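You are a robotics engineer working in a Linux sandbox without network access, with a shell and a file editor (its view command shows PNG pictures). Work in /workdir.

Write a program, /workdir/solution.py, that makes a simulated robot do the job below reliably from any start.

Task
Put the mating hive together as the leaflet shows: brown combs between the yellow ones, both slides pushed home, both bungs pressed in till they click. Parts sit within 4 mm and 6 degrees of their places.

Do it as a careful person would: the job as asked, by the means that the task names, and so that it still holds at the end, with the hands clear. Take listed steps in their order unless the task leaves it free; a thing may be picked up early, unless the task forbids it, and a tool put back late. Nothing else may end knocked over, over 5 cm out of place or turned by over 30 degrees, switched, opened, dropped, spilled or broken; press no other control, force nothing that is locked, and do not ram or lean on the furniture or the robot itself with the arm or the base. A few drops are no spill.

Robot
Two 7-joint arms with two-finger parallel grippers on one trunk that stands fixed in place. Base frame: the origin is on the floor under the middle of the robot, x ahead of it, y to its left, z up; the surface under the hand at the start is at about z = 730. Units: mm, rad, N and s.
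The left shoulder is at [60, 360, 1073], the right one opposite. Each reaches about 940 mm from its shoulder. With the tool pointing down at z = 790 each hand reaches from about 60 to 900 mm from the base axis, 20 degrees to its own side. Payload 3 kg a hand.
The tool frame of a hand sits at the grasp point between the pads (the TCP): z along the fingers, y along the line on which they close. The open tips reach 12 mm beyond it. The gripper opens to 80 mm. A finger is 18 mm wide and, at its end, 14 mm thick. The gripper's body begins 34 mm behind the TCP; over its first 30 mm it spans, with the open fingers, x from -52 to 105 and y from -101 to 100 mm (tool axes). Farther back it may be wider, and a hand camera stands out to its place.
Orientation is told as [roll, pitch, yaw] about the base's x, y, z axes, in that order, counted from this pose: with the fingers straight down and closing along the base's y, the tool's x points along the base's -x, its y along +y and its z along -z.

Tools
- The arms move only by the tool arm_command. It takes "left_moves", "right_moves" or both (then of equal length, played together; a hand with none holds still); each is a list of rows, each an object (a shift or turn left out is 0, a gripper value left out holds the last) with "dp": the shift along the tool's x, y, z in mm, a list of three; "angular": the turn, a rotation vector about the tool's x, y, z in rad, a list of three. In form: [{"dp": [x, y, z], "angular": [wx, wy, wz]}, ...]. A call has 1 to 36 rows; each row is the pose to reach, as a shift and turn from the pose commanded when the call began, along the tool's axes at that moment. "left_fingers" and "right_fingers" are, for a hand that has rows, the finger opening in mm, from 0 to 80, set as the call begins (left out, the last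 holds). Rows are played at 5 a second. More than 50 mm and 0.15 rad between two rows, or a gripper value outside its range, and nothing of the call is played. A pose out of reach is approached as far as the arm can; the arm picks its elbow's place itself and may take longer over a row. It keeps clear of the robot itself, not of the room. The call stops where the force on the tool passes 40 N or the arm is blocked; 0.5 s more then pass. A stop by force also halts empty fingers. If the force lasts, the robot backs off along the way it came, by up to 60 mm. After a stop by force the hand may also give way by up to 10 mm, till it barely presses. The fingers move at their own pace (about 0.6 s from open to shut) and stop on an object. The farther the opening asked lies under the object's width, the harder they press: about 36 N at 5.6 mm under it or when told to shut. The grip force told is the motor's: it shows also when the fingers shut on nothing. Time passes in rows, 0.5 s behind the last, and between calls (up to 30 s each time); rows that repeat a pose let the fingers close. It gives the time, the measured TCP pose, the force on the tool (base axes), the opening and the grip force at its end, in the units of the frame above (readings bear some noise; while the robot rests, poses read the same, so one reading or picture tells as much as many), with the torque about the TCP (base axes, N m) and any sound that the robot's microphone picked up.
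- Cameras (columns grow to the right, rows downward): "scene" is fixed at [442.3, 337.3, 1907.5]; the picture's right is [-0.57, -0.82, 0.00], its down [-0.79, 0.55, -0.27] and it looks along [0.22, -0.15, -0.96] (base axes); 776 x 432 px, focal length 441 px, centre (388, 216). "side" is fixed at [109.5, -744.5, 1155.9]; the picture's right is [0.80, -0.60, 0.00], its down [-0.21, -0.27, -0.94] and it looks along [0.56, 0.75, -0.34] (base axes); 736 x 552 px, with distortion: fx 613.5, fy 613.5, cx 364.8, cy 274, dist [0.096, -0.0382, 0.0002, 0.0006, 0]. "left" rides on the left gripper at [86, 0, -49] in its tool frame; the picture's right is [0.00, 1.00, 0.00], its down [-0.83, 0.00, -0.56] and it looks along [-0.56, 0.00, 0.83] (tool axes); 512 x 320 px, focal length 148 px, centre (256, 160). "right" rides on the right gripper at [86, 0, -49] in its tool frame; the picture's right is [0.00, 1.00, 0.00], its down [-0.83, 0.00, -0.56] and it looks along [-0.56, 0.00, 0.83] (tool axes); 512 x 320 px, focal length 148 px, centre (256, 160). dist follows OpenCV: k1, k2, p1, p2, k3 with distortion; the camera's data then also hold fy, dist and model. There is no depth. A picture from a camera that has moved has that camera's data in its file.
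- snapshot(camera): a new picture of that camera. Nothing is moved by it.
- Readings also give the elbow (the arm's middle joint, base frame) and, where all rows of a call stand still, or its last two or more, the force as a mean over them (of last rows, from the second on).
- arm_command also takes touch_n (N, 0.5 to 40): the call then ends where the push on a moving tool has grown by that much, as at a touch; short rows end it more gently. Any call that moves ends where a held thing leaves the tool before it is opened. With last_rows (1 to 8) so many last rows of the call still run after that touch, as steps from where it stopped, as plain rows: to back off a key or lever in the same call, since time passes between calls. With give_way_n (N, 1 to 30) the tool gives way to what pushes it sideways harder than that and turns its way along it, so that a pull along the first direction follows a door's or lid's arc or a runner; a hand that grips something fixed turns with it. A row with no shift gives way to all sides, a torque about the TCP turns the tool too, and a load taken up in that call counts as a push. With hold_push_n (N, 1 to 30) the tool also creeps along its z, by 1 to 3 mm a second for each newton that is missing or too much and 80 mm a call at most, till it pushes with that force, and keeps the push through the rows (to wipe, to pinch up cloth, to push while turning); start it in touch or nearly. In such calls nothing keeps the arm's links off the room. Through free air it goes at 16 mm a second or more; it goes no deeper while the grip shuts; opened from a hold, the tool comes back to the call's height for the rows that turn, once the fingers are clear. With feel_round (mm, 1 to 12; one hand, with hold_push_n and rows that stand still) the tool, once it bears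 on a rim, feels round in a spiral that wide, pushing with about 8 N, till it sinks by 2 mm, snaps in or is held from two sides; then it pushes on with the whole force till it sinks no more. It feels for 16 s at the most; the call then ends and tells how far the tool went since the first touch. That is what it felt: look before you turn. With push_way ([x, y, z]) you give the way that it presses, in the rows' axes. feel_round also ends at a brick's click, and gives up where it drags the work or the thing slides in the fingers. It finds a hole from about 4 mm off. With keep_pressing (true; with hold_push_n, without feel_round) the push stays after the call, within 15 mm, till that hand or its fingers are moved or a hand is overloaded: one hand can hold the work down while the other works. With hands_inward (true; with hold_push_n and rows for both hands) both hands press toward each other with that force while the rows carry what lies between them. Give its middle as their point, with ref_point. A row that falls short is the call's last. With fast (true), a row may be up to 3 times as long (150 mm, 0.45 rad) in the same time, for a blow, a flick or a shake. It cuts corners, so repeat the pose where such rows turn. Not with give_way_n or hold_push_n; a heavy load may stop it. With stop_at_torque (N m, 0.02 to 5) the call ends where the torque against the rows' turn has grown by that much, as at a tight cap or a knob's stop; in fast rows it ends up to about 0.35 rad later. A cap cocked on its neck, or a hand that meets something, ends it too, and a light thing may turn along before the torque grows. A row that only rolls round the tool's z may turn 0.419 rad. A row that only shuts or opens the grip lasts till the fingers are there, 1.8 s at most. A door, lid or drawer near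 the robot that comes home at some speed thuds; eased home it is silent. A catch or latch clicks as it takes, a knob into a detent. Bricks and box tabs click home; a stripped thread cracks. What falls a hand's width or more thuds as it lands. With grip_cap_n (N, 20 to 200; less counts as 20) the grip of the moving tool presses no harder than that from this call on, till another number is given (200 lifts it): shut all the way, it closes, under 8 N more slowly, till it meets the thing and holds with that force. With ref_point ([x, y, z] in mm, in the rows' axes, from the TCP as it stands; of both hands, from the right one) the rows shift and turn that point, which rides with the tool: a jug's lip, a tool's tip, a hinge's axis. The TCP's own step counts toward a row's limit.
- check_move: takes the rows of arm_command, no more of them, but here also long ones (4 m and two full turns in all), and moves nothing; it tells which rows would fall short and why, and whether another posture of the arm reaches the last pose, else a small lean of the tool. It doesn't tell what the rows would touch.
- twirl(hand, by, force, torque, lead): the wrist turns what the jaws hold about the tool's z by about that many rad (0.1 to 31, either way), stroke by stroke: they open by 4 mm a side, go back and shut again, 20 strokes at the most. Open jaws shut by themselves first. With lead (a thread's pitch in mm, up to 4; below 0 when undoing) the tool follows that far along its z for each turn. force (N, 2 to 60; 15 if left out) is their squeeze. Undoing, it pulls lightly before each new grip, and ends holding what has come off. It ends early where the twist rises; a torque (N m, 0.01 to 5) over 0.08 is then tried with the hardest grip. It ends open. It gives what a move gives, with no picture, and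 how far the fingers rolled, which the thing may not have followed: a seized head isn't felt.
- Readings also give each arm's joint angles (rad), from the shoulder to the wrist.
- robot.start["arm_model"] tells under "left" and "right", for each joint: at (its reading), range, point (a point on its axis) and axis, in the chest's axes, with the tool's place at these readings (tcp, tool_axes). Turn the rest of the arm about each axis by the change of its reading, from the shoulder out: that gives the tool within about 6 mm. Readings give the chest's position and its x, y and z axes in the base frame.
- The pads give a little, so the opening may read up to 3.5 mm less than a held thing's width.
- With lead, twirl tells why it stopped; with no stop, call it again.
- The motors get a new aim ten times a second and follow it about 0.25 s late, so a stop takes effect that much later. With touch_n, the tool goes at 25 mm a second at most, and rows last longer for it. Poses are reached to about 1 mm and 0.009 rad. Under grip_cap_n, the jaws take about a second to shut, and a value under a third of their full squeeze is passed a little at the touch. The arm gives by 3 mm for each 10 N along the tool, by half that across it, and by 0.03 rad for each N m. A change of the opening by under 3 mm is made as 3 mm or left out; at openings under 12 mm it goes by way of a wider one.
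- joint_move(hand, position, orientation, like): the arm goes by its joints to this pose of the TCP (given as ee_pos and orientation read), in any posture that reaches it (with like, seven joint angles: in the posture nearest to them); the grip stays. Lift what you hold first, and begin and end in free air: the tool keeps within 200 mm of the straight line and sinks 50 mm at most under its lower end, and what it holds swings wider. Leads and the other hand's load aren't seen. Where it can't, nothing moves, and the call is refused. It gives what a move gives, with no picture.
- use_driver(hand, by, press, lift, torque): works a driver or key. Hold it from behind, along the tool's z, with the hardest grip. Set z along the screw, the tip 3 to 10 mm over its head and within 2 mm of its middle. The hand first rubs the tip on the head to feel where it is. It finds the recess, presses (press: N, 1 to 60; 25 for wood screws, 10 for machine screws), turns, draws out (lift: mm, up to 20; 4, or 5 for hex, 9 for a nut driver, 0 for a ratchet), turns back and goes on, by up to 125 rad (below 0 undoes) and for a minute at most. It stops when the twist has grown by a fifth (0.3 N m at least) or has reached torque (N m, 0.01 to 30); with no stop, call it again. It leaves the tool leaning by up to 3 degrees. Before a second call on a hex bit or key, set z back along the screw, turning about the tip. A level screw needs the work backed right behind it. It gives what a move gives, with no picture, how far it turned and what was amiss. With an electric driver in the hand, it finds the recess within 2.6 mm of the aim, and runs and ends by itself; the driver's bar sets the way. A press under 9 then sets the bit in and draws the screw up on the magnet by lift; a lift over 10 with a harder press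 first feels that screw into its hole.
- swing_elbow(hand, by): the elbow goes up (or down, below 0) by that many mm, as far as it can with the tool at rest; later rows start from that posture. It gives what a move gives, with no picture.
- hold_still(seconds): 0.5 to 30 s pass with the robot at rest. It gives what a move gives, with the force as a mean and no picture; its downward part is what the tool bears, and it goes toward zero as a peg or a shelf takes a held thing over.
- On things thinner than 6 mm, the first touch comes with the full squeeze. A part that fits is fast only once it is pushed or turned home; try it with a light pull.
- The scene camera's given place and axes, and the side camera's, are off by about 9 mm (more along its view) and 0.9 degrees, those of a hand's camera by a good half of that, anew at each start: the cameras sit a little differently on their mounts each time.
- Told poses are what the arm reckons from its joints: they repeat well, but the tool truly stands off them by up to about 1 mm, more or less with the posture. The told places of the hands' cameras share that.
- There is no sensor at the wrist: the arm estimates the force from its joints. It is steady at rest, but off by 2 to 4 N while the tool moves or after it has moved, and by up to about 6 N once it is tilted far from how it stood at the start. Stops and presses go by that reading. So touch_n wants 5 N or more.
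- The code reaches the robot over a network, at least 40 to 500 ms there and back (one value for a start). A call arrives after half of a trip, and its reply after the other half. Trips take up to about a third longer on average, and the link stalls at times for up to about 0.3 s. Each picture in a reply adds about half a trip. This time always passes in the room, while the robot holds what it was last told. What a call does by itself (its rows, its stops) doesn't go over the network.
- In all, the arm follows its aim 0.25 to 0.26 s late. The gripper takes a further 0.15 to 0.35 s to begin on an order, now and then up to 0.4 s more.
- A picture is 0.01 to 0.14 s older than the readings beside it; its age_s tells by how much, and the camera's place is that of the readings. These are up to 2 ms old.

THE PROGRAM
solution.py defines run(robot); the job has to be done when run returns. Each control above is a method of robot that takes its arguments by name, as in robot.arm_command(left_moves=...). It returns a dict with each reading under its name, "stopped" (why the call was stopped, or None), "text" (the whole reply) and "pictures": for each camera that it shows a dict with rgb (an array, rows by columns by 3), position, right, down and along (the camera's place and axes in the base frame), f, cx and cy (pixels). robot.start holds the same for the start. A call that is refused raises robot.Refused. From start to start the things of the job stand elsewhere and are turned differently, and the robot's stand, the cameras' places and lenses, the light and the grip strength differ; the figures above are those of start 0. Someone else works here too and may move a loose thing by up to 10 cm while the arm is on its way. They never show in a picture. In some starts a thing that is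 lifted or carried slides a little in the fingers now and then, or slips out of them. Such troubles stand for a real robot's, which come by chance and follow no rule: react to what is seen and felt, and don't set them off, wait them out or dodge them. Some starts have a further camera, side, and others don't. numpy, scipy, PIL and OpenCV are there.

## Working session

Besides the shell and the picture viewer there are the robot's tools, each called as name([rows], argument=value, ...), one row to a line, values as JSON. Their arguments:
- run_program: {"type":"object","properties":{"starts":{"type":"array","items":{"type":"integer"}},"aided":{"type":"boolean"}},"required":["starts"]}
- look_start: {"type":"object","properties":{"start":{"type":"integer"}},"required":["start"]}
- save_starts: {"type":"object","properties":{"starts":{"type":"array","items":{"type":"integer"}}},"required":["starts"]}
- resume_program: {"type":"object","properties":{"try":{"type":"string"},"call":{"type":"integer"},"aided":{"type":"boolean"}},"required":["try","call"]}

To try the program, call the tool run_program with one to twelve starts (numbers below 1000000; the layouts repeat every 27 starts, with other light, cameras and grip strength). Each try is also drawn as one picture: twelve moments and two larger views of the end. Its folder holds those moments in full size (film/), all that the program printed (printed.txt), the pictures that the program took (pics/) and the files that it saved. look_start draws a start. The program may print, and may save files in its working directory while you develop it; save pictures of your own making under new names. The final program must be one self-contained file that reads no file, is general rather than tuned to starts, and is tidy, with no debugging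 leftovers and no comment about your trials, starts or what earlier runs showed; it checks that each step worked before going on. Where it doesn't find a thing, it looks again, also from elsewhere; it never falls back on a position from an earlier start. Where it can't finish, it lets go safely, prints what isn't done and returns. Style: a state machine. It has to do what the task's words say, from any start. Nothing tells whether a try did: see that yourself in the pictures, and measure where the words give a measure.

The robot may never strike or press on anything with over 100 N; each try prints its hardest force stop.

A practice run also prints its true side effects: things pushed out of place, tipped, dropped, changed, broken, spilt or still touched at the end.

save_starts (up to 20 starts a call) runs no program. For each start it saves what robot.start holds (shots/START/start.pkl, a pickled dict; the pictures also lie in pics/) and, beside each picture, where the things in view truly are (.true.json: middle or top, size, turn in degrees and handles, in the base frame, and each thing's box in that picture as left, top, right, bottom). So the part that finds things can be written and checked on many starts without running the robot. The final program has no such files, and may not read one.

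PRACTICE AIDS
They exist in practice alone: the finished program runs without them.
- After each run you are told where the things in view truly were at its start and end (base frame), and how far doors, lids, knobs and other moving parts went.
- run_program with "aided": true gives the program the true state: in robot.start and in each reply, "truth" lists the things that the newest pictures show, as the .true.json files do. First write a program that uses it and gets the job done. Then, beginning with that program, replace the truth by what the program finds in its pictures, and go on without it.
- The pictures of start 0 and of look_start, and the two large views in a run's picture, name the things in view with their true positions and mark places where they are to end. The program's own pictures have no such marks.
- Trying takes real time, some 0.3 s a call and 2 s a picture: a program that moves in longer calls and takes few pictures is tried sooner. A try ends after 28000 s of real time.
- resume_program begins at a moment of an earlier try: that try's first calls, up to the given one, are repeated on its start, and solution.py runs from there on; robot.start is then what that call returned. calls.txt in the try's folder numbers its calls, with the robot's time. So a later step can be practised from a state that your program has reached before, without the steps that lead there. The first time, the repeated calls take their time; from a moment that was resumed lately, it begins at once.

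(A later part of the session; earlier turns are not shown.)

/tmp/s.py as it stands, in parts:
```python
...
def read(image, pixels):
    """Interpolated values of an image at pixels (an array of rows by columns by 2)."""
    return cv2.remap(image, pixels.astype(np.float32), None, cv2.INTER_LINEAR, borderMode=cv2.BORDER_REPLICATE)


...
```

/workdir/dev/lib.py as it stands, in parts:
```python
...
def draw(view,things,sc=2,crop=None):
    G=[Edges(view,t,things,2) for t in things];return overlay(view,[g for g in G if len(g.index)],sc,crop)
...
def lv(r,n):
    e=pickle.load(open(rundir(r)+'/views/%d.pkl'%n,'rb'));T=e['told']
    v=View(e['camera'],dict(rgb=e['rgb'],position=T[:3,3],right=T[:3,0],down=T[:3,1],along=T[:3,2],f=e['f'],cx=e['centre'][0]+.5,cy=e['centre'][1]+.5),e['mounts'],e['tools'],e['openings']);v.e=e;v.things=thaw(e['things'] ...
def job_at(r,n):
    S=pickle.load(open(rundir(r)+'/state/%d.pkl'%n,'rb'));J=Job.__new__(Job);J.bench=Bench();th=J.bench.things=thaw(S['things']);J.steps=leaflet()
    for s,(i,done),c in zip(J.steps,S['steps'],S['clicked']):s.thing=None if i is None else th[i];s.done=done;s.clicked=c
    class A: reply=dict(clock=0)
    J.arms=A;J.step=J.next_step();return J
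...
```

View /workdir/runs/060_start328/film.png

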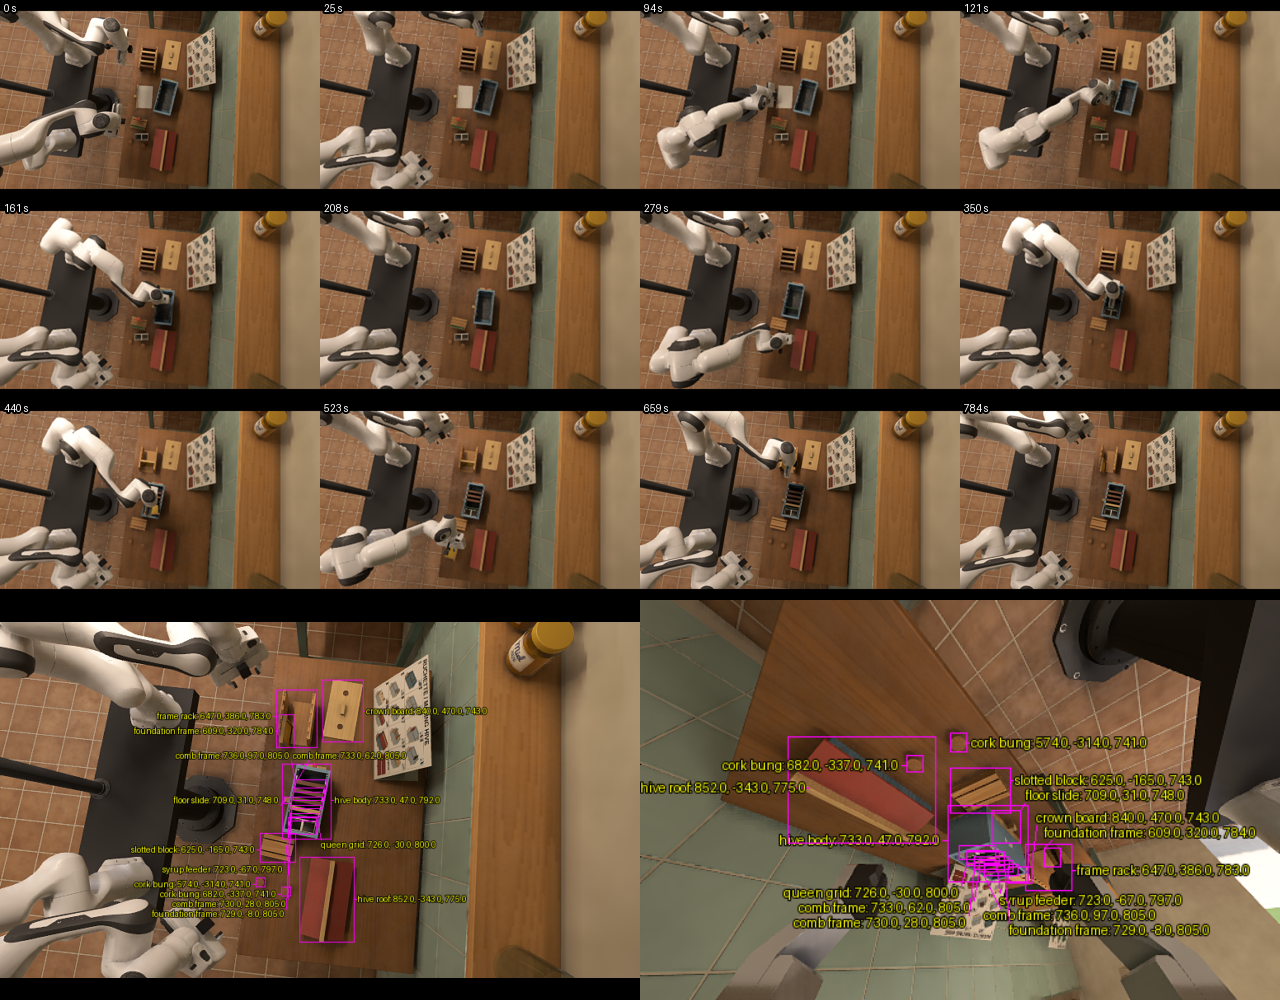

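```bash
cd /workdir; dev/lg 060_start328 318 40 | cut -c1-220; cat src/b_model.py; cat > /tmp/v.py <<'E'
exec(open('/workdir/dev/lib.py').read())
ims=[]
J=job_at('060_start328',339)
for n in (333,335,337,339):
    v=lv('060_start328',n); t=[u for u in J.bench.things if u.kind in('rack',) or u.kind=='foundation' and not u.host]
    ims.append(cv2.resize(draw(v,t,4,25),(640,480)))
cv2.imwrite('/tmp/o.png',np.vstack([np.hstack(ims[:2]),np.hstack(ims[2:])]))
E
python /tmp/v.py
```

```text
GRIP [yellow frame by the entrance] #322 647s cpu111
     #323 649s l 6r  [647.2, 347.2, 874.0] F[-1.4, 0.5, 1.0] op27.5  
   see v[324] rack m0.64 w0.55 n546 g0.8 d[ 0.1 -0.1  0. ] 0.1deg err[-0.5  0.9  0.3] yaw-91/-91 tilt0
   see v[324] foundation m0.76 w0.40 n82 g0.7 d[ 0.4  0.1 -0.2] 0.5deg err[1.  0.9 0.1] yaw-91/-92 tilt0
     #325 653s l 13r {touch_n: 9} [648.3, 347.2, 845.8] F[-0.4, -0.4, 1.0] op27.5  
     #326 654s l 4r {fingers: 0.0} [648.3, 347.2, 845.9] F[-0.4, -0.3, 0.9] op15.0  
CARRY [yellow frame by the entrance] #326 654s cpu111
     #327 657s l 8r  [647.8, 347.4, 867.5] F[1.0, -1.6, -0.9] op15.0  
     #328 659s l 17r  [684.7, 258.5, 973.1] F[0.9, 0.5, 0.8] op0.0 [stopped in row 10 (left hand): the held thing left the tool; the commanded pose is now the measured one] 
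yellow frame by the entrance: the left arm stopped: stopped in row 10 (left hand): the held thing left the tool; the commanded pose is now the measured one
RECOVER [yellow frame by the entrance] #328 659s cpu111
   TRUE [(foundation, [615.0, 339.0, 796.0], 5.0, 19), (foundation, [729.0, -8.0, 805.0], -95.0, 0)]
     #330 661s l 4r {fingers: 0.0} [684.7, 258.4, 973.0] F[0.4, 0.3, 1.5] op0.0  
     #331 663s l 4r {fingers: 30.0} [684.7, 258.4, 973.0] F[0.4, 0.3, 1.5] op29.9  
SEARCH [yellow frame by the entrance] #331 663s cpu111
   fallen v[333, 335, 337, 339] foundation (611.0 319.8 737.0 y-1.4 l8.3) m0.63 w0.53 p0.92 err[-4.6  0.3 -1.4] yaw-1/-2 tilt14 True
   miss floor out -0.0 aside 0.0 deg 0.0 True
   miss gate out -0.0 aside 0.0 deg 0.0 True
   miss grid out -0.0 aside 0.0 deg 0.0 True
   miss feeder out -0.0 aside 0.0 deg 0.0 True
   miss comb out -0.0 aside 0.0 deg 0.0 True
   miss comb out -0.0 aside 0.0 deg 0.0 True
   miss comb out -0.0 aside 0.0 deg 0.0 True
   miss foundation out 0.0 aside 0.0 deg 0.0 True
   found foundation (611.0 319.8 737.0 y-1.4 l8.3) m0.63 w0.53 err[-4.6  0.3 -1.4] yaw-1/-2 tilt14
CHOOSE [yellow frame by the entrance] #339 679s cpu126
PLAN [yellow frame by the entrance] #339 679s cpu126
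yellow frame by the entrance: no way to do it
RECOVER [yellow frame by the entrance] #339 679s cpu395
   TRUE [(foundation, [609.0, 320.0, 784.0], -2.0, 14), (foundation, [729.0, -8.0, 805.0], -95.0, 0)]
SEARCH [yellow frame by the entrance] #340 679s cpu395
   see v[362, 354] roof m0.75 w0.64 n1252 g2.1 d[-0.5 -0.5  0. ] 0.0deg err[-0.8 -0.8 -0.4] yaw-92/-93 tilt0
   see v[347, 354] body m0.71 w0.70 n1775 g1.5 d[ 0.8 -0.8  0. ] 0.0deg err[-0.6  0.7  0.5] yaw-95/-95 tilt0
   see v[343, 354] crown m0.77 w0.70 n605 g2.5 d[-0.2 -0.1 -0. ] 0.0deg err[-0.3  1.6  0. ] yaw-94/-94 tilt0
   see v[354, 356] rack m0.63 w0.61 n1188 g1.9 d[ 0.2  0.5 -0. ] 0.0deg err[-0.3  1.4  0.3] yaw-91/-92 tilt0
   see v[354, 356] foundation m0.70 w0.62 n349 g1.8 d[0.6 0.6 0.3] 1.1deg err[-4.   0.9 -1.1] yaw0/-2 tilt14
   see v[362, 345] block m0.78 w0.73 n560 g2.0 d[ 0.7 -0.6 -0. ] 0.2deg err[-0.7  0.3 -0.2] yaw-97/-97 tilt0
   see v[343, 356] leaflet m0.67 w0.54 n672 g2.3 d[-0.2 -0.5  1. ] 0.0deg 
   see v[354, 343] bung m0.68 w0.55 n64 g1.9 d[ 0. -0. -0.] 0.0deg err[-0.8  0.1  0.2] yaw0/-8 tilt0
   see v[343, 345] bung m0.60 w0.52 n79 g2.1 d[-0.   3.3 -0. ] 0.2deg err[-1.   0.3  0.2] yaw0/36 tilt0

# -------------------------------------------------------------------- models

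# Each paint against the bench, in logarithms: brightness, red less green, blue less green; then their spreads.
PAINTS = {"table": ((-0.03, -0.02, -0.03), (0.32, 0.07, 0.10)), "blue": ((0.30, -0.59, 0.50), (0.50, 0.10, 0.10)),
          "red": ((-0.05, 0.42, 0.14), (0.40, 0.16, 0.12)), "green": ((-0.15, -0.62, 0.00), (0.40, 0.20, 0.13)),
          "white": ((0.70, -0.34, 0.31), (0.35, 0.07, 0.08)), "wood": ((0.60, -0.16, -0.02), (0.22, 0.07, 0.09)),
          "brown": ((-0.20, 0.02, 0.03), (0.50, 0.08, 0.14)), "cork": ((0.15, -0.04, -0.03), (0.20, 0.06, 0.08)),
          "pine": ((0.40, -0.07, 0.00), (0.25, 0.04, 0.07)), "dark": ((-1.00, 0.00, -0.15), (0.50, 0.20, 0.25)),
          "wax": ((-0.45, 0.11, -0.08), (0.45, 0.055, 0.22)), "yellow": ((0.00, -0.14, -0.62), (0.60, 0.08, 0.25))}
COLOURS = list(PAINTS) + ["metal", "any", "robot"]
ROBOT = COLOURS.index("robot")
TO_PAINT = np.array([[1 / 3, 1, 0], [1 / 3, -1, -1], [1 / 3, 0, 1]])
TINTS = np.array([mean for mean, _ in PAINTS.values()] + [[np.nan] * 3] * 3) @ np.linalg.inv(TO_PAINT)
TINTS[[COLOURS.index("brown"), COLOURS.index("cork")]] = np.nan  # Brighter or darker than what is round them, by the light.

# The body's x runs from the entrance to the feeder; the floor slide goes in from its -y side.
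NOTCHES = [-103.5 + 35 * k for k in range(5)]
FRAMES = ("comb", "foundation")
PARTS = ("floor", "gate", "grid", "feeder", *FRAMES, "crown", "bung", "roof")
GROOVE = 61.5
HOLES = (-80.0, 80.0)
RACK_SLOTS = [shift(x, 0, 18) for x in (-80, -40, 0, 40, 80)]
BLOCK_SLOTS = [shift(x, 0, 6) for x in (-25, 25)]


def make_shapes():
    teeth = [(-122, NOTCHES[0] - 9.2)] + [(x + 9.2, x + 25.8) for x in NOTCHES[:-1]] + [(NOTCHES[-1] + 9.2, 54)]
    pegs = [(-97.5, -89.3), (89.3, 97.5)] + [(x + 9.3, x + 30.7) for x in (-80, -40, 0, 40)]
    solids = {
        "body": [box("wood", (-136, 136), (-69, 69), (0, 8)), box("wood", (-171.5, -136), (-49.7, 49.7), (0, 16.5)),
                 box("any", (-122, 122), (-55, 55), (13, 17)), box("dark", (-100, 100), (-69.03, -68), (8, 12.8)),
                 box("dark", (-136.03, -135), (-23, 23), (16.5, 30))]
        + mirrored(0, box("blue", (122, 136), (-69, 69), (8, 125)))
        + mirrored(1, box("blue", (-122, 122), (55, 69), (8, 111)), box("blue", (-122, 122), (62, 69), (111, 125)),
                   box("metal", (-145, -142), (25, 36), (16.5, 69.5)), box("metal", (-142, -136), (31, 36), (16.5, 69.5)),
                   box("wood", (GROOVE - 6, GROOVE - 3), (49, 55), (17, 110)),
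                   box("wood", (GROOVE + 3, GROOVE + 6), (49, 55), (17, 110)),
                   *[box("metal", x, (55.6, 62), (111, 117)) for x in teeth]),
        "floor": [prism("white", 2, (0, 3.5), [(-98.4, 0), (98.4, 0), (98.4, 121.5), (92, 127.5), (-92, 127.5), (-98.4, 121.5)]),
                  box("wood", (-105.5, 105.5), (-7.3, 0), (0.6, 15)), box("wood", (-11.3, 11.3), (-30.7, -7.3), (0.6, 19.3))],
        "gate": [box("red", (-2, 2), (-29.8, 29.8), (0, 74)), box("red", (-23.6, -2), (-7.6, 7.6), (57, 74))],
        "grid": [box("green", (-1.9, 1.9), (-54, 54), (0, 104))],
        "feeder": [box("white", (-21.1, 21.1), (-4, 4), (80, 98.4)), box("any", (-20, 20), (-48, 48), (0, 3))]
        + mirrored(0, box("white", (21.1, 23.1), (-49.1, 49.1), (1.5, 98.4)))
        + mirrored(1, prism("white", 2, (1.5, 98.4), [(-23.1, 49.1), (23.1, 49.1), (21.1, 51.1), (-21.1, 51.1)])),
        "comb": [box("brown", (-8, 8), (-61, 61), (82, 92)), box("brown", (-7.4, 7.4), (-50, 50), (0, 82))],
        "foundation": [box("wood", (-8, 8), (-61, 61), (82, 92)), box("wood", (-7.4, 7.4), (-50, 50), (0, 82))],
        "crown": [box("wood", (-136.3, 136.3), (-69, 69), (1, 7)), box("wood", (-27, 27), (-7.3, 7.3), (7, 26)),
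                  box("any", (-110, 110), (-45, 45), (0, 1))] + [disc("dark", x, 0, 13, (2, 7.03)) for x in HOLES],
        "bung": [disc("cork", 0, 0, 16.8, (7.7, 22.4)), disc("cork", 0, 0, 11.5, (0, 7.7))],
        "roof": [box("wood", (-152, 152), (-8.8, 8.8), (66, 89.3)),
                 prism("blue", 0, (-146, 146), [(-78, 0), (78, 0), (78, 34), (0, 66.5), (-78, 34)])]
        + mirrored(1, prism("red", 0, (-153, 153), [(0, 72), (88.7, 34), (88.7, 30.4), (0, 68.4)])),
        "block": [box("pine", (-44.8, 44.8), (-64.4, 64.4), (1.2, 6)), box("pine", (-22.2, 22.2), (-64.4, 64.4), (6, 25.7)),
                  box("any", (-35, 35), (-55, 55), (0, 1.2))] + mirrored(0, box("pine", (27.8, 44.8), (-64.4, 64.4), (6, 25.7))),
        "rack": [box("pine", (-99.6, 99.6), (-69, 69), (1.8, 6)), box("any", (-90, 90), (-60, 60), (0, 1.8))]
        + mirrored(1, box("pine", (-99.6, 99.6), (55.3, 69), (6, 100)), box("pine", (-99.6, 99.6), (63, 69), (100, 106.5)),
                   *[box("pine", x, (55.6, 62), (100, 106)) for x in pegs]),
        "leaflet": [prism("white", 0, (-210, 210), [(0, 2), (125.5, 271), (128, 270), (2.5, 1)])],
    }
    return {kind: Shape(parts) for kind, parts in solids.items()}


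SHAPES = make_shapes()
FINGER = Shape([prism("robot", 0, (-9.5, 9.5), [(0, 12), (13, 12), (0, -9), (15, -9)]),
                prism("robot", 0, (-11, 11), [(3, -9), (15, -9), (12, -34), (28, -34)])], 4)
PALM = Shape([prism("robot", 1, (-102, 102), [(-20, -34), (20, -34), (31, -75), (-31, -75), (31, -100), (-31, -100)])], 6)
WRIST = Shape([disc("robot", 0, 0, 50, (-290, -95), 10), box("robot", (-52, -20), (-20, 20), (-95, -45)),
               prism("robot", 1, (-16, 16), [(97, -41), (75, -55), (108, -63), (90, -79)]),
               prism("robot", 1, (-7, 7), [(78, -60), (88, -77), (25, -92), (25, -106)]),
               box("robot", (-25, 25), (-90, 90), (-148, -104))], 8)
PAD_OUTLINE = np.array([(8.75, 0, 10.3), (8.75, 9.3, 10.3), (8.75, 9.7, -5.1), (-8.75, 9.7, -5.1), (-8.75, 0, -5.1)])
TOOL_DOWN = turn("y", 180)
CAMERA = frame([86, 0, -49], np.array([[0, 1, 0], [-0.828, 0, -0.561], [-0.561, 0, 0.828]]).T)


def hand_bodies(tool, opening, whole=True):
    """The shapes of a hand with their poses; its own camera has no view of the wrist."""
    fingers = [(FINGER, tool @ turn("z", side) @ shift(0, opening / 2, 0)) for side in (0, 180)]
    return fingers + [(PALM, tool)] + [(WRIST, tool)] * whole


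class Thing:
    """A part or a fixture.  Its pose is in the base frame, or in the tool frame of the hand that holds it."""

    def __init__(self, kind, pose, rests=False, host=None):
        self.kind, self.shape, self.pose = kind, SHAPES[kind], pose
        self.rests, self.host, self.hand = rests, host, None
        self.match = self.weakest = self.seen = self.grain = self.paint = 0.0
        self.false_alarms, self.failed_grips = 0, []

    @property
    def middle(self):
        return apply(self.pose, self.shape.middle)

    @property
    def is_sure(self):
        """Whether its last fit leaves no doubt."""
        return self.match + self.weakest > 1.04
```

View /tmp/o.png

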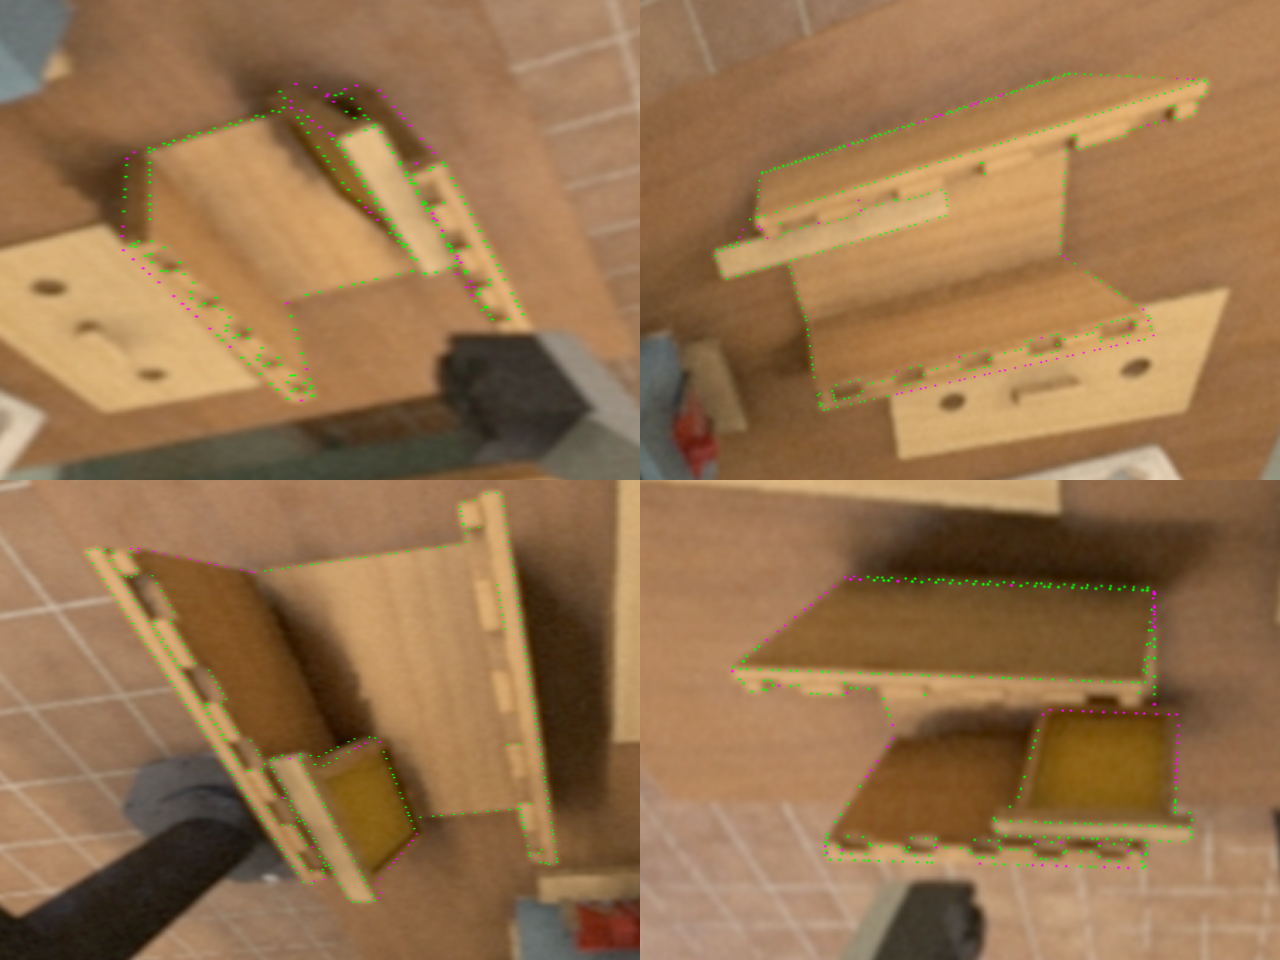

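```bash
cd /workdir; ls dev; cat dev/drops.py | head -80; python -c "import mujoco" ; python -c "import pybullet"; cat dev/p5.py
```

```text
base0.py
cal.py
cal2.py
calruns.pkl
cases.py
cases2.py
col.py
col2.py
dbg.py
dbg2.py
dims.py
drops.py
e1.py
e2.py
e3.py
e4.py
ed.py
env.py
episodes.pkl
episodes.py
fitdims.py
good.pkl
hist.py
leaf.pkl
leaf.py
lg
lib.py
m1.py
notes
p1.py
p2.py
p3.py
p4.py
p5.py
p6.py
par
refine.py
rel.py
sd
show.py
slips.py
sm
sv.py
t2
t_all.py
t_bd.py
t_body.py
t_bung.py
t_bw.py
t_crown.py
t_e.py
t_find.py
t_flat.py
t_fr.py
t_held.py
t_held2.py
t_held3.py
t_hunt.py
t_job.py
t_kind.py
t_mv.py
t_none.py
t_open.py
t_pl.py
t_plan.py
t_pres.py
t_resc.py
t_st.py
t_sv.py
t_tries.py
t_watch.py
t_watch2.py
t_why.py
tf
th
tj
tk
tm
top.py
tp
tr
x1.py
x2.py
x3.py
x4.py
x5.py
x6.py
x7.py
x8.py
x9.py
xb.py
exec(open('/workdir/dev/lib.py').read())
def all_drops():
    out=[]
    for d in sorted(glob.glob('/workdir/runs/029*')):
        seen=[]
        for i,e in enumerate(pickle.load(open(d+'/drops.pkl','rb'))):
            r=d.split('/')[-1];v=lv(r,e['views'][0]);known=[t.middle for t in v.things if t.kind==e['kind']]+[c for k,c in seen if k==e['kind']]
            u=max(e['truth'],key=lambda u:min([np.linalg.norm(np.array(u['centre'])-m) for m in known]+[999]))
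            e.update(run=r,i=i,true=u,name='%s.%d'%(r[9:],i),earlier=list(seen));seen.append((e['kind'],np.array(u['centre'])));out.append(e)
    return out
def crop_at(im,px,sc,w=150,h=120):
    im=cv2.copyMakeBorder(im,999,999,999,999,0);x,y=(np.clip(px,0,(512,320))*sc+999).astype(int);return np.ascontiguousarray(im[y-h:y+h,x-w:x+w])

# ---- experiment: deliberate drops with full recovery
import random
_carry=Job.carry
DROPPED=Counter()
def carry(self):
    thing,hand,grip,place,_=self.move;arms=self.arms
    if not place.host or place.host.kind not in('body','crown') or DROPPED[self.step.name]>=CFG.get('times',1) or not any(self.step.name.startswith(n) for n in CFG['drop']): return _carry(self)
    DROPPED[self.step.name]+=1
    self.withdraw()
    if CFG.get('spot') and DROPPED[self.step.name]>CFG.get('after',0):
        self.go(hand,tool_pose(CFG['spot'][0]+random.uniform(-15,15),CFG['spot'][1]+random.uniform(-30,30),TABLE+135,random.uniform(0,180),0)@turn('x',random.choice([-14,14])),grip.width,pace=25,spin=5)
        arms.fingers(hand,min(grip.width+40,80));print('DROP at spot');raise Trouble('dropped on purpose')
    path=route(hand,arms.tool(hand),self.holding(place.way[0]),grip.width,self.bench.standing,thing)
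    rows=paced(arms.aims[hand],path,25,5);k=min(random.randint(*CFG.get('rows',(5,13))),len(rows)-2)
    tip=CFG.get('tip',0)*random.choice([-1,1]);rows=[r@turn('y',tip*min(i+1,k)/k) for i,r in enumerate(rows)]
    arms.play(hand,rows[:k-1]);arms.play(hand,rows[k-1:k+1],fingers=min(grip.width+25,80))
    print('DROP',thing.kind,k,len(rows),apply(arms.tool(hand)@thing.pose,thing.shape.middle).round())
    raise Trouble('dropped on purpose')
Job.carry=carry
_plan=Job.plan;_finish=Job.finish
def finish(self):
    if self.next_step() and not self.bench.held and self.step.kind not in('floor','crown','roof'):
        print('GIVEN UP',self.step.name);self.step.done=True;self.reviews=[];self.step.seated=lambda *a:True
        lost=[t for t in self.bench.all(self.step.kind) if not t.host and not t.rests]
        if lost:self.bench.things.remove(lost[0])
        return State.CHOOSE
    return _finish(self)
Job.finish=finish
_choose=Job.choose
def choose(self):
    if CFG.get('skip'):self.reviews=[]
    for s in self.steps:
        if s.kind in CFG.get('skip',()): s.done=True;s.seated=lambda *a:True
    return _choose(self)
Job.choose=choose
TIME_LIMIT=5000;PATIENCE=5Traceback (most recent call last):
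  File "<string>", line 1, in <module>
    import pybullet
ModuleNotFoundError: No module named 'pybullet'
```

```bash
cd /workdir; cat src/g_bench.py; cat src/d_hunt.py
```

```text
# ----------------------------------------------------------------- the bench

# How a part may have slid or swung between the pads, in the tool's frame.
SLIPS = [shift(x, 0, z) @ turn("y", angle) for x in range(-10, 11, 5) for z in range(-2, 17, 6) for angle in range(-16, 17, 8)]


class Lost(Exception):
    """A thing isn't where it was thought to be."""

    def __init__(self, thing):
        super().__init__(f"the {thing.kind} isn't where it was")
        self.thing = thing


def jolts(pose):
    """Shifts by which a thing at that pose may have been knocked aside."""
    ways = [apply(turn("z", yaw_of(pose) + angle), [1, 0, 0]) for angle in (0, 90, 180, 270)]
    return [shift(*way * distance) for way in ways for distance in (8, 16)]


def in_fingers(thing):
    """The prior for a held thing: it can slide and turn only in the plane of the pads."""
    return stiffness(thing.pose, (3, 0.8, 3), (1, 3, 0.8))


def untouched(thing):
    """The prior for a thing that has hardly moved, so that a poor view can't undo a good one."""
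    return stiffness(thing.pose, (0.4, 0.4, 0.05), (0.03, 0.03, 0.2))


def gripped(pose, grip):
    """The pose in the tool's frame that a thing at that pose takes when the jaws shut on it."""
    slack = untwist(pose @ grip.pose) * [1, 0, 1, 0, 1, 0]
    return twist(slack) @ inverse(grip.pose)


class Bench:
    """What is known of the things on the bench."""

    def __init__(self):
        self.things = []

    def all(self, kind):
        return [thing for thing in self.things if thing.kind == kind]

    @property
    def standing(self):
        return [thing for thing in self.things if not thing.hand]

    @property
    def held(self):
        return next((thing for thing in self.things if thing.hand and not thing.host), None)

    def ousted(self, parts):
        """The small things that one of these parts must have knocked away, since it lies where they stood."""
        return [thing for thing in without(self.things, *parts) if thing.kind in ("gate", "bung") and not thing.host
                and any(gap(thing.shape, thing.pose, part.shape, part.pose, 0) < -4 for part in parts)]

    def relocate(self, thing, pose):
        """Puts a thing at that pose; what it carries goes along."""
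        moved = pose @ inverse(thing.pose)
        for member in family(thing, self.things):
            member.pose = moved @ member.pose

    def hand_over(self, thing, pose, hand=None, host=None):
        """Notes that a thing, with what it carries, is now at that pose in a hand, or on a host or the bench."""
        self.relocate(thing, pose)
        thing.host, thing.rests = host, False
        for member in family(thing, self.things):
            member.hand = hand

    def _fit(self, thing, views, spans, starts, prior, favour=0.0):
        """Takes the best of the fits from these starting poses; the first one is favoured by that much."""
        results = []
        for start in starts:
            self.relocate(thing, start)
            fit({thing: prior(thing)}, views, self.things, spans)
            results.append((thing.match + thing.weakest + favour * (not results), thing.match, thing.weakest, thing.pose))
            thing.pose = start
        _, thing.match, thing.weakest, pose = max(results, key=lambda result: result[0])
        self.relocate(thing, pose)

    def measure(self, thing, views, spans=(6, 3, 2), guesses=(), favour=0.0):
        """Corrects the pose of a standing thing from these views; raises Lost if they don't show it."""
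        before = thing.pose
        if thing.rests and lean_of(before) < 5:
            before = on_table(*before[:2, 3], yaw_of(before))
        self._fit(thing, views, spans, [before, *guesses], loose, favour)
        if thing.weakest < 0.5 and (not thing.host or thing.kind == "crown"):
            starts = [thing.pose] + [jolt @ thing.pose for jolt in jolts(thing.pose)]
            self._fit(thing, views, spans, starts, loose, 0.12 * bool(thing.host))
        plausible = thing.match > 0.45 and (thing.seen > 200 or max(apart(before, thing.pose)) < 2.5)
        least = (0.27 if thing.host else 0.33 if plausible else 0.39) - 0.07 * thing.false_alarms
        if thing.weakest < least or thing.match < 0.25 < thing.seen / 40:
            self.relocate(thing, before)
            raise Lost(thing)
        moved = np.linalg.norm(thing.middle - apply(before, thing.shape.middle))
        far_off = thing.grain > 3.2 and not thing.host
        if thing.seen < 15 or far_off and moved < 3 * thing.grain:
            self.relocate(thing, before)  # Too little of it shows, or too far off, to tell this from the camera's own error.
        elif thing.rests:
            self._has_stayed(thing, views, before, untouched, 0.22 if far_off else 0.1)

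    def _has_stayed(self, thing, views, before, prior, margin):
        """Gives up a new fit for one close to the pose before, unless the new one is by that margin better."""
        pose, match, weakest = thing.pose, thing.match, thing.weakest
        self._fit(thing, views, (2,), [before], prior)
        if (match - thing.match) / 2 + weakest - thing.weakest < margin:
            return True
        self.relocate(thing, pose)
        thing.match, thing.weakest = match, weakest
        return False

    def measure_held(self, thing, views, margin):
        """Corrects the pose of a thing between the fingers, if another one fits by that margin better."""
        before = thing.pose
        self._fit(thing, views, (5, 3, 2), [before], in_fingers)
        if thing.match < 0.6 or thing.weakest < 0.42:
            first, score = thing.pose, thing.match + thing.weakest
            self._fit(thing, views, (4, 2), [slip @ before for slip in SLIPS], in_fingers)
            if thing.match + thing.weakest < score + 0.1:
                self._fit(thing, views, (2,), [first], in_fingers)
        if margin and self._has_stayed(thing, views, before, lambda _: stiffness(before, 0.5, 0.5), margin):
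            self.relocate(thing, before)

    def locate(self, thing, views, spans=(6, 3, 2), place=None):
        """Measures a thing after what it stands on, trying it also all along the last of its way into that place."""
        if thing.host:
            self.locate(thing.host, views, spans)
        guesses = [place.at(place.outward * out) for out in (0, 5, 10, 15)] if place else []
        if place and thing.kind in FRAMES:  # One that is in line with its notches has dropped into them.
            thing.pose, guesses[0] = guesses[0], thing.pose
        if thing.kind == "gate" and not thing.host:  # From afar, its tab may have been overlooked.
            flipped = (thing.pose @ about([0, 0, 37], turn(axis, 180)) for axis in ("x" if thing.rests else "xyz"))
            guesses = [pose for pose in flipped if apply(pose, thing.shape.corners)[:, 2].min() > TABLE - 5]
        # A small part's height shows poorly from above, so it takes a clearly better fit to overrule the expected one.
        favour = 0.25 * bool(place and thing.kind not in ("floor", "crown"))
        self.measure(thing, views, (3, 2) if thing.host else spans, guesses, favour)

    @staticmethod
    def _upright(thing, finder, radius, places):
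        """The best candidate for a lost thing: in one of these places, or standing within that radius of where it was."""
        likely = [Thing(thing.kind, thing.pose, thing.rests, thing.host)] + [
            Thing(thing.kind, place.at(), not place.host and stands_on_bench(place.pose), place.host) for place in places]
        found = finder.best(likely, (5, 3, 2))
        if found and found.weakest > 0.5:
            return found
        return max(found, finder.find(thing.kind, np.r_[thing.middle[:2], radius]), key=credit)

    def _adopt(self, thing, found):
        flips = FLIPS if thing.kind in ("rack", "block", "crown") else FLIPS[:1]
        if thing.kind == "bung" and 45 < lean_of(found.pose) < 135:  # It is round, so any side may count as the lower one.
            flips = [turn("z", np.degrees(np.arctan2(*-found.pose[2, 1::-1])))]
        thing.false_alarms = thing.false_alarms + 1 if np.linalg.norm(found.middle - thing.middle) < 4 else 0
        self.relocate(thing, min((found.pose @ flip for flip in flips), key=lambda pose: apart(pose, thing.pose)[1]))
        thing.rests, thing.host, thing.match, thing.weakest = found.rests, found.host, found.match, found.weakest

    def find_again(self, thing, views, radius, least, places=()):
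        """Searches these views for a thing that may have been moved; gives whether it is found."""
        found = self._upright(thing, Finder(views, without(self.standing, *family(thing, self.things))), radius, places)
        if found and found.weakest >= least:
            self._adopt(thing, found)
        return bool(found and found.weakest >= least)

    def find_fallen(self, thing, views, radius, places):
        """Puts a part that may have fallen over where it most likely lies; gives whether that is certain."""
        finder = Finder(views, without(self.standing, *family(thing, self.things)))
        upright = self._upright(thing, finder, radius, places)
        seeds = [place.at() for place in places] + ([upright.pose] if upright else [])
        found = Hunt(thing.kind, views, finder.known).find(thing.pose, radius, seeds)
        certain = found.match + found.weakest > 1.12 and found.paint > (0.3 if thing.kind == "bung" else 0.6)
        sideways = thing.kind == "grid" and certain and lean_of(found.pose) > 45
        if upright and upright.match + upright.weakest > found.match + found.weakest - 0.1 and not sideways:
            same_spot = np.linalg.norm((upright.middle - found.middle) * [1, 1, 0.6]) < 15
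            if same_spot or not certain and upright.host and thing.kind != "bung":
                found, certain = upright, certain or upright.weakest > 0.5
        self._adopt(thing, found)
        return certain


class Hunt:
    """Searches for a fallen thing, however it lies, by the colours and edges that the known things don't explain."""

    def __init__(self, kind, views, known):
        self.kind, self.shape, self.views, self.known = kind, SHAPES[kind], views, known
        self.random = np.random.default_rng(0)
        self.skin = self.random.permutation(len(self.shape.skin))[:70]
        self.rims = self.random.permutation(np.flatnonzero(np.prod(self.shape.edge_sides, 1).sum(1) < 0.85))[:70]
        grids = [np.stack(np.meshgrid(*(np.arange(0, n, 2.0) for n in view.size)), -1) for view in views]
        casts = [[layer.reshape(grid.shape[:2]) for layer in view.cast(known, grid.reshape(-1, 2))[:2]]
                 for view, grid in zip(views, grids)]
        self.reaches, colours = zip(*casts)
        self.stains = self._stains(colours)
        self.lines = [self._lines(view, *cast) for view, cast in zip(views, casts)]

    def _stains(self, colours):
        """How much likelier each pixel's colour is on the fallen thing than on what should be there."""
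        pitch = np.array([0.1, 0.025, 0.05]) * (2 if self.kind in ("gate", "grid", "roof") else 1)
        cells = [(colour, *np.clip(cv2.blur(view.logs, (3, 3))[::2, ::2] / pitch + 16.5, 0, 31).astype(int).transpose(2, 0, 1))
                 for view, colour in zip(self.views, colours)]
        tally = np.zeros((len(COLOURS), 32, 32, 32))
        for cell in cells:
            np.add.at(tally, cell, 1)
        usual = gaussian_filter(tally, (0, 1, 1, 1)) / (tally.sum((1, 2, 3), keepdims=True) + 1)
        grid, own = (np.moveaxis(np.indices((32, 32, 32)), 0, -1) - 16) * pitch, 0
        for k, (name, (mean, spread)) in enumerate(PAINTS.items()):
            misses = ((grid - mean) / spread) ** 2
            usual[k] *= np.exp(-misses[..., 1:].sum(-1) / 4)
            own = own + (name in LOOKS[self.kind]) * np.exp(-misses.sum(-1) / 2) * (pitch / spread).prod() / 16
        evidence = (own - usual - 1e-6) / (own + usual + 1e-5)
        evidence[ROBOT] = 0
        return [evidence[cell] for cell in cells]

    def _lines(self, view, reach, colour):
        """The edges that aren't those of known things: complex numbers whose angle is twice the edge's."""
        slopes = [cv2.Sobel(view.logs * np.float32([1, 2.5, 1.5]), -1, dx, 1 - dx) / 8 for dx in (1, 0)]
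        lines = -((slopes[0] + 1j * slopes[1]) ** 2).sum(2)
        lines /= abs(lines) + 0.03 ** 2
        lines = gaussian_filter(lines, 1.3)[::2, ::2]
        known = sum(cv2.morphologyEx(np.float32(layer), cv2.MORPH_GRADIENT, np.ones((3, 3)))
                    for layer in (colour, np.log(reach) * 8))
        if self.kind == "bung":  # It has no long straight edges.
            lines *= 1.5 * np.clip(1.05 - abs(gaussian_filter(lines, 4)) / (gaussian_filter(abs(lines), 4) + 1e-3), 0, 0.67)
        return lines * np.where(known > 0.9, 0.2, 1) * (colour != ROBOT)

    def _shown(self, points):
        """For each view: the points' pixels, their cells in its maps, the ways to it, and how much each counts."""
        for view, reach in zip(self.views, self.reaches):
            pixels, inside = view.project(points)
            cells = tuple(np.moveaxis((pixels[..., ::-1] * inside[..., None] / 2 + 0.5).astype(int), -1, 0))
            way = view.pose[:3, 3] - points
            distance = np.sqrt(np.einsum("...i,...i", way, way))
            visible = inside & (distance < reach[cells] + 3)
            yield pixels, cells, way / distance[..., None], visible * 250 / np.maximum(distance, 250)

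    def _score(self, middles, turns, edges=1.0):
        shape, axes = self.shape, turns.as_matrix().transpose(0, 2, 1)
        skin, normals = (shape.skin[self.skin] - shape.middle) @ axes + middles[:, None], shape.skin_normals[self.skin] @ axes
        score = -np.maximum(TABLE - skin[..., 2].min(1), 0) / 40
        for stains, (_, cells, ways, weight) in zip(self.stains, self._shown(skin)):
            facing = np.maximum(np.einsum("...i,...i", ways, normals), 0)
            score += (stains[cells] * weight * facing).mean(1) * (0.3 if self.kind == "bung" else 1)
        if edges:
            rims = (shape.edge_points[self.rims] - shape.middle) @ axes + middles[:, None]
            ahead = rims + shape.edge_ways[self.rims] @ axes
            sides = [shape.edge_sides[self.rims, k] @ axes for k in (0, 1)]
            for view, lines, (pixels, cells, ways, weight) in zip(self.views, self.lines, self._shown(rims)):
                along = (view.project(ahead)[0] - pixels) @ [1, -1j]
                facing = np.maximum(*(np.einsum("...i,...i", ways, side) for side in sides)) > 0
                score += edges * (((lines[cells] * along ** 2).real / (abs(along) ** 2 + 0.01) - 0.08) * weight * facing).mean(1)
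        return score

    def poses(self, last, radius, likely, count=1600):
        """The poses round the last known one that explain the most, by a random search that narrows down."""
        shape, random = self.shape, self.random
        points = np.r_[last[:2, 3], TABLE + 80] + random.uniform(-1, 1, (200000, 3)) * (radius, radius, 80)
        points = points[points[:, 0] > MAP_X[0] + 30]
        maps = [gaussian_filter(abs(lines), 2) * 3 + stains * 0.3 if self.kind == "bung" else stains
                for lines, stains in zip(self.lines, self.stains)]
        promise = sum(layer[cells] * weight for layer, (_, cells, _, weight) in zip(maps, self._shown(points)))
        middles = random.permutation(points[np.argsort(-promise)[:int(count * shape.radius / 10)]])[:count]
        scatter = np.geomspace(0.1, 10, count)[:, None]
        quats = Rotation.from_matrix(last[:3, :3]).as_quat() + random.normal(size=(count, 4)) * scatter
        for k, pose in enumerate(likely):
            middles[k::12] = apply(pose, shape.middle) + random.normal(size=middles[k::12].shape) * 12
            quats[k::12] = Rotation.from_matrix(pose[:3, :3]).as_quat() + random.normal(size=quats[k::12].shape) * 0.08
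        turns = Rotation.from_quat(quats)
        for stage, spread in enumerate((1.0, 0.6, 0.35, 0.2, 0.1)):
            edges = stage / 2 + (self.kind == "bung")
            scores = self._score(middles, turns, edges)
            for _ in range(12 + 14 * stage):
                steps = random.normal(size=(len(scores), 6)) * spread * random.random((len(scores), 1))
                trial = middles + steps[:, :3] * shape.radius / 3, Rotation.from_rotvec(steps[:, 3:] / 2) * turns
                tried = self._score(*trial, edges)
                better = (tried > scores)[:, None]
                middles, scores = np.where(better, trial[0], middles), np.maximum(scores, tried)
                turns = Rotation.from_quat(np.where(better, trial[1].as_quat(), turns.as_quat()))
            keep, quats = [], turns.as_quat()
            for k in np.argsort(-scores):  # The best ones go on, but only a few at each spot and none twice.
                near = np.linalg.norm(middles[keep] - middles[k], axis=1) < shape.radius / 2
                if near.sum() < len(scores) / 8 and not (near & (abs(quats[keep] @ quats[k]) > 0.99)).any():
                    keep.append(k)
            keep = keep[:len(scores) // 2]
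            middles, turns = middles[keep], turns[keep]
        return [frame(middle, axes) @ shift(*-shape.middle) for middle, axes in zip(middles, turns.as_matrix())]

    def _merit(self, pose):
        return self._score(apply(pose, [self.shape.middle]), Rotation.from_matrix(pose[None, :3, :3]))[0]

    def rated(self, pose):
        """A candidate that is fitted from that pose, after how well its edges and paints hold, less what it overlaps."""
        thing = Thing(self.kind, pose)
        fit({thing: stiffness(pose, 8, 10)}, nearest_views(self.views, thing, 5), self.known + [thing], (7, 4, 2))
        thing.paint = self._merit(thing.pose)
        x, _, z = apply(thing.pose, self.shape.corners).T
        sunk = TABLE - z[x > Planner.edge].min(initial=TABLE)
        overlap = max(sunk, -min(gap(self.shape, thing.pose, other.shape, other.pose, 0) for other in self.known))
        newness = max(thing.paint + 0.2, 0.01) ** (1.0 if self.kind == "bung" else 0.3)
        return (thing.match + thing.weakest) * newness * thing.seen ** 0.15 * 0.95 ** max(overlap - 3, 0), thing

    def _pattern(self, pose):
        """How much more like its rim a queen grid at that pose shows on its top band and cross bar than on its slots."""
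        y, z = np.mgrid[-49:50:1.75, 3:102:1.75].reshape(2, -1)
        rim, solid, total = np.maximum(abs(y), abs(z - 52)) > 46, (z > 86) | (abs(z - 47) < 3), 0.0
        for view, (pixels, _, ways, weight) in zip(self.views, self._shown(apply(pose, np.c_[0 * y, y, z]))):
            colours, weight = read(view.logs, pixels[None])[0] * (0.4, 1, 1), weight * (ways @ pose[:3, 0]) ** 2
            if (weight[rim] > 0).any():
                unlike = np.minimum(np.linalg.norm(colours - np.median(colours[rim & (weight > 0)], 0), axis=1), 0.4)
                total += (np.average(unlike, weights=weight * ~rim + 1e-9) - unlike) @ (weight * (solid & ~rim))
        return total

    def _openness(self, pose):
        """How much more uneven than a plain wall the top of a feeder at that pose looks, across its handle."""
        x, y = np.meshgrid(np.arange(-16, 17, 4), np.arange(-15, 16, 1.5))
        total = 0.0
        for view, (pixels, _, ways, weight) in zip(self.views, self._shown(apply(pose, np.dstack([x, y, 0 * x + 98.4])))):
            lines = np.maximum(weight * (ways @ pose[:3, 2] - 0.15), 0).min(0)
            if lines.any():
                profile = np.average(read(view.logs, pixels)[..., 0], 1, lines)
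                unevenness = np.std(profile - np.polyval(np.polyfit(y[:, 0], profile, 1), y[:, 0]))
                total += lines.mean() * np.log(unevenness / 0.035 + 0.01)
        return total

    def find(self, last, radius, likely=()):
        """The best candidate within that radius of the last known pose."""
        pool = [self.rated(pose) for pose in self.poses(last, radius, likely)[:40]]
        for count in (4, 2, 1):
            pool.sort(key=lambda entry: -entry[0])
            for _, thing in pool[:count]:
                turned = [thing.pose @ about(self.shape.middle, frame([0, 0, 0], axes))
                          for axes in Rotation.create_group("O").as_matrix()]
                jolted = [thing.pose @ about(self.shape.middle, twist(step))
                          for step in self.random.normal(size=(4, 6)) * (4, 4, 4, 0.1, 0.1, 0.1)]
                pool += map(self.rated, sorted(turned, key=self._merit)[-8:] + jolted)
        thing = max(pool, key=lambda entry: entry[0])[1]
        if self.kind in ("grid", "feeder"):  # Their outlines are all but square.
            turned = [thing.pose @ about(self.shape.middle, turn("x", angle)) for angle in (0, 90, 180, 270)]
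            thing = self.rated(max(turned, key=self._pattern if self.kind == "grid" else self._openness))[1]
        elif self.kind == "bung":  # It is round, so its x axis can be taken to point downward.
            thing.pose = min((thing.pose @ turn("z", angle) for angle in range(0, 360, 2)), key=lambda pose: pose[2, 0])
        thing.rests = stands_on_bench(thing.pose)
        return thing
```

```bash
cd /workdir; python -c "import mujoco; print(mujoco.__version__)"; grep -l mujoco dev/* tools/* 2>/dev/null; cat dev/t_bd.py; cat dev/t2; cat src/a_geom.py | sed -n 95,215p
```

```text
3.10.0
# bung drops with the crown on.  python dev/t_bd.py PART "range(..)"
import sys;_b=sys.argv[:];__name__='x'
exec(open('/workdir/dev/t_job.py').read())
NAMES['bung']='bung 2'
RUNS=[d.split('/')[-1] for p in ('056','051','049','048') for d in sorted(glob.glob('/workdir/runs/%s*'%p)) if 'APPROACH [bung 2]' in open(d+'/log.txt').read()]
def bung_case(n):
    rg=np.random.default_rng(n);r=RUNS[n*7%len(RUNS)]
    c=[int(x) for x in re.findall(r'APPROACH \[bung 2\] #(\d+)',open(rundir(r)+'/log.txt').read())]
    ns=sorted(int(f.split('/')[-1][:-4]) for f in glob.glob(rundir(r)+'/state/*.pkl'));J=job_at(r,max(k for k in ns if k<=c[0]))
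    things=J.bench.things;t=[u for u in things if u.kind=='bung' and not u.host][0];home=t.middle;body=J.bench.all('body')[0];t.rests=True
    while True:
        p=home+(body.middle-home)*rg.uniform(0.1,1)+rg.normal(size=3)*70
        t.pose=on_table(p[0],p[1],rg.uniform(0,360))@resting('bung',turn('y',rg.choice([0,0,93,93,180])))
        if p[0]>540 and shape_clear(t.shape,t.pose,without(things,t),1) and (abs(apply(inverse(body.pose),t.middle)[:2])>(136,69)).any():break
    return J,t,r
if len(_b)>2:
    for n in eval(_b[2])[int(_b[1])::2]:
        J,t,r=bung_case(n);m=t.middle;l=lean_of(t.pose);body=J.bench.all('body')[0];rel=apply(inverse(body.pose),m)[:2];t0=time.time();c=chain(J);print(n,r[9:],m[:2],'rel',rel,'l%.0f'%l,'%.0fs'%(time.time()-t0),' | '.join(c),flush=True)
#!/bin/bash
# dev/t2 SCRIPT ARG [timeout]
cd /workdir; export OMP_NUM_THREADS=1; (timeout ${3:-560} python dev/$1 0 "$2" >/tmp/h0 2>&1 & timeout ${3:-560} python dev/$1 1 "$2" >/tmp/h1 2>&1; wait); sort -n /tmp/h0 /tmp/h1
    """Distance and angle between two poses."""
    cosine = (np.trace(A[:3, :3].T @ B[:3, :3]) - 1) / 2
    return np.linalg.norm(A[:3, 3] - B[:3, 3]), np.degrees(np.arccos(np.clip(cosine, -1, 1)))


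def between(A, B, share):
    """The pose that share of the way from A to B."""
    turned = A @ twist(np.r_[0, 0, 0, untwist(inverse(A) @ B)[3:] * share])
    return frame(A[:3, 3] + (B[:3, 3] - A[:3, 3]) * share, turned[:3, :3])


def box(colour, x, y, z):
    return colour, np.array(list(itertools.product(x, y, z)), float)


def prism(colour, axis, span, outline):
    """A convex outline drawn out along one axis."""
    return colour, np.array([np.insert(np.array(p, float), axis, s) for s in span for p in outline])


def disc(colour, x, y, radius, z, sides=20):
    a = np.arange(sides) * 2 * np.pi / sides
    return prism(colour, 2, z, np.c_[x + radius * np.cos(a), y + radius * np.sin(a)])


def mirrored(axis, *solids):
    flip = np.where(np.arange(3) == axis, -1, 1)
    return list(solids) + [(colour, corners * flip) for colour, corners in solids]


class Shape:
    """A union of convex solids, each of one colour, with points along its edges and on its faces."""

    def __init__(self, solids, spacing=3.0):
        self.solids = [corners for _, corners in solids]
        self.corners = np.vstack(self.solids)
        self.low, self.high = self.corners.min(0), self.corners.max(0)
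        self.middle, self.radius = (self.low + self.high) / 2, np.linalg.norm(self.high - self.low) / 2
        self.colours = np.array([COLOURS.index(colour) for colour, _ in solids])
        faces, edges, skin, first = [], [], [], 0
        for _, corners in solids:
            planes = []
            for plane in ConvexHull(corners).equations:
                if all(plane[:3] @ known[:3] < 0.99999 for known in planes):
                    planes.append(plane)
            planes = np.array(planes)
            touch = abs(corners @ planes[:, :3].T + planes[:, 3]) < 0.02
            for i, j in itertools.combinations(range(len(corners)), 2):
                shared = np.flatnonzero(touch[i] & touch[j])
                if len(shared) >= 2:
                    count = max(1, int(np.linalg.norm(corners[i] - corners[j]) / spacing))
                    edges += [(first + i, first + j, (k + 0.5) / count, *planes[shared[:2], :3].ravel())
                              for k in range(count)]
            skin += [self._face_points(corners[touch[:, k]], planes, k, len(faces)) for k in range(len(planes))]
            faces.append(planes)
            first += len(corners)
        self.planes = np.vstack(faces)
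        self.starts = np.cumsum([0] + [len(planes) for planes in faces[:-1]])
        self.owner = np.repeat(np.arange(len(faces)), [len(planes) for planes in faces])
        edges = np.array(edges)
        a, b = self.corners[edges[:, 0].astype(int)], self.corners[edges[:, 1].astype(int)]
        points = a + (b - a) * edges[:, 2:3]
        sides = edges[:, 3:].reshape(-1, 2, 3)
        bare = (self.distance(points + 0.3 * unit(sides.sum(1))) > 0.02)
        self.edge_points, self.edge_ways, self.edge_sides = points[bare], unit(b - a)[bare], sides[bare]
        self.edge_lots = (np.arange(bare.sum()) * 0.618034) % 1
        self.spacing = spacing
        skin = np.vstack(skin)
        skin = skin[self.distance(skin[:, :3] + 0.5 * skin[:, 3:6]) > 0.1]
        self.skin, self.skin_normals = skin[:, :3], skin[:, 3:6]
        self.skin_colours = self.colours[skin[:, 6].astype(int)]
        self.shell = np.vstack([self.corners, self.edge_points[self.edge_lots < 0.4], self.skin[::3]])

    @staticmethod
    def _face_points(corners, planes, k, solid, pitch=7.0):
        normal, middle = planes[k, :3], corners.mean(0)
        u = unit(np.cross(normal, np.eye(3)[np.argmin(abs(normal))]))
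        v = np.cross(normal, u)
        grid = []
        for way in (u, v):
            reach = (corners - middle) @ way
            count = max(1, round(np.ptp(reach) / pitch))
            grid.append(reach.min() + (np.arange(count) + 0.5) / count * np.ptp(reach))
        points = np.array([middle + a * u + b * v for a in grid[0] for b in grid[1]])
        points = points[(points @ planes[:, :3].T + planes[:, 3]).max(1) < 0.05]
        return np.c_[points, np.tile(np.r_[normal, solid], (len(points), 1))]

    def distance(self, points):
        """Signed distance of points from the shape; never more than the true one."""
        heights = points @ self.planes[:, :3].T + self.planes[:, 3]
        return np.maximum.reduceat(heights, self.starts, axis=1).min(1)

    def is_clear_of(self, centres, radii):
        """Whether none of these balls touches the shape."""
        near = self.distance(centres) < radii
        return (np.linalg.norm(centres[near, None] - self.shell, axis=2) > radii[near, None] + 2).all()

    def cast(self, origin, ways):
        """For rays from one origin: the range to the first hit (inf for none) and the face hit."""
        ways = np.where(abs(ways) < 1e-9, 1e-9, ways)
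        near, far = (self.low - origin) / ways, (self.high - origin) / ways
        leave = np.maximum(near, far).min(1)
        rays = np.flatnonzero((np.minimum(near, far).max(1) <= leave) & (leave > 0))
        reach, face = np.full(len(ways), np.inf), np.zeros(len(ways), int)
        if len(rays):
            slope = (ways[rays] @ self.planes[:, :3].T).astype(np.float32)
            slope[slope == 0] = 1e-9
            t = -(self.planes[:, :3] @ origin + self.planes[:, 3]).astype(np.float32) / slope
            entries = np.where(slope < 0, t, -np.inf)
            enter = np.maximum.reduceat(entries, self.starts, axis=1)
            leave = np.minimum.reduceat(np.where(slope > 0, t, np.inf), self.starts, axis=1)
            enter[(enter > leave) | (enter <= 0)] = np.inf
            solid = enter.argmin(1)
            reach[rays] = enter[np.arange(len(rays)), solid]
            face[rays] = np.where(self.owner == solid[:, None], entries, -np.inf).argmax(1)
        return reach, face
```

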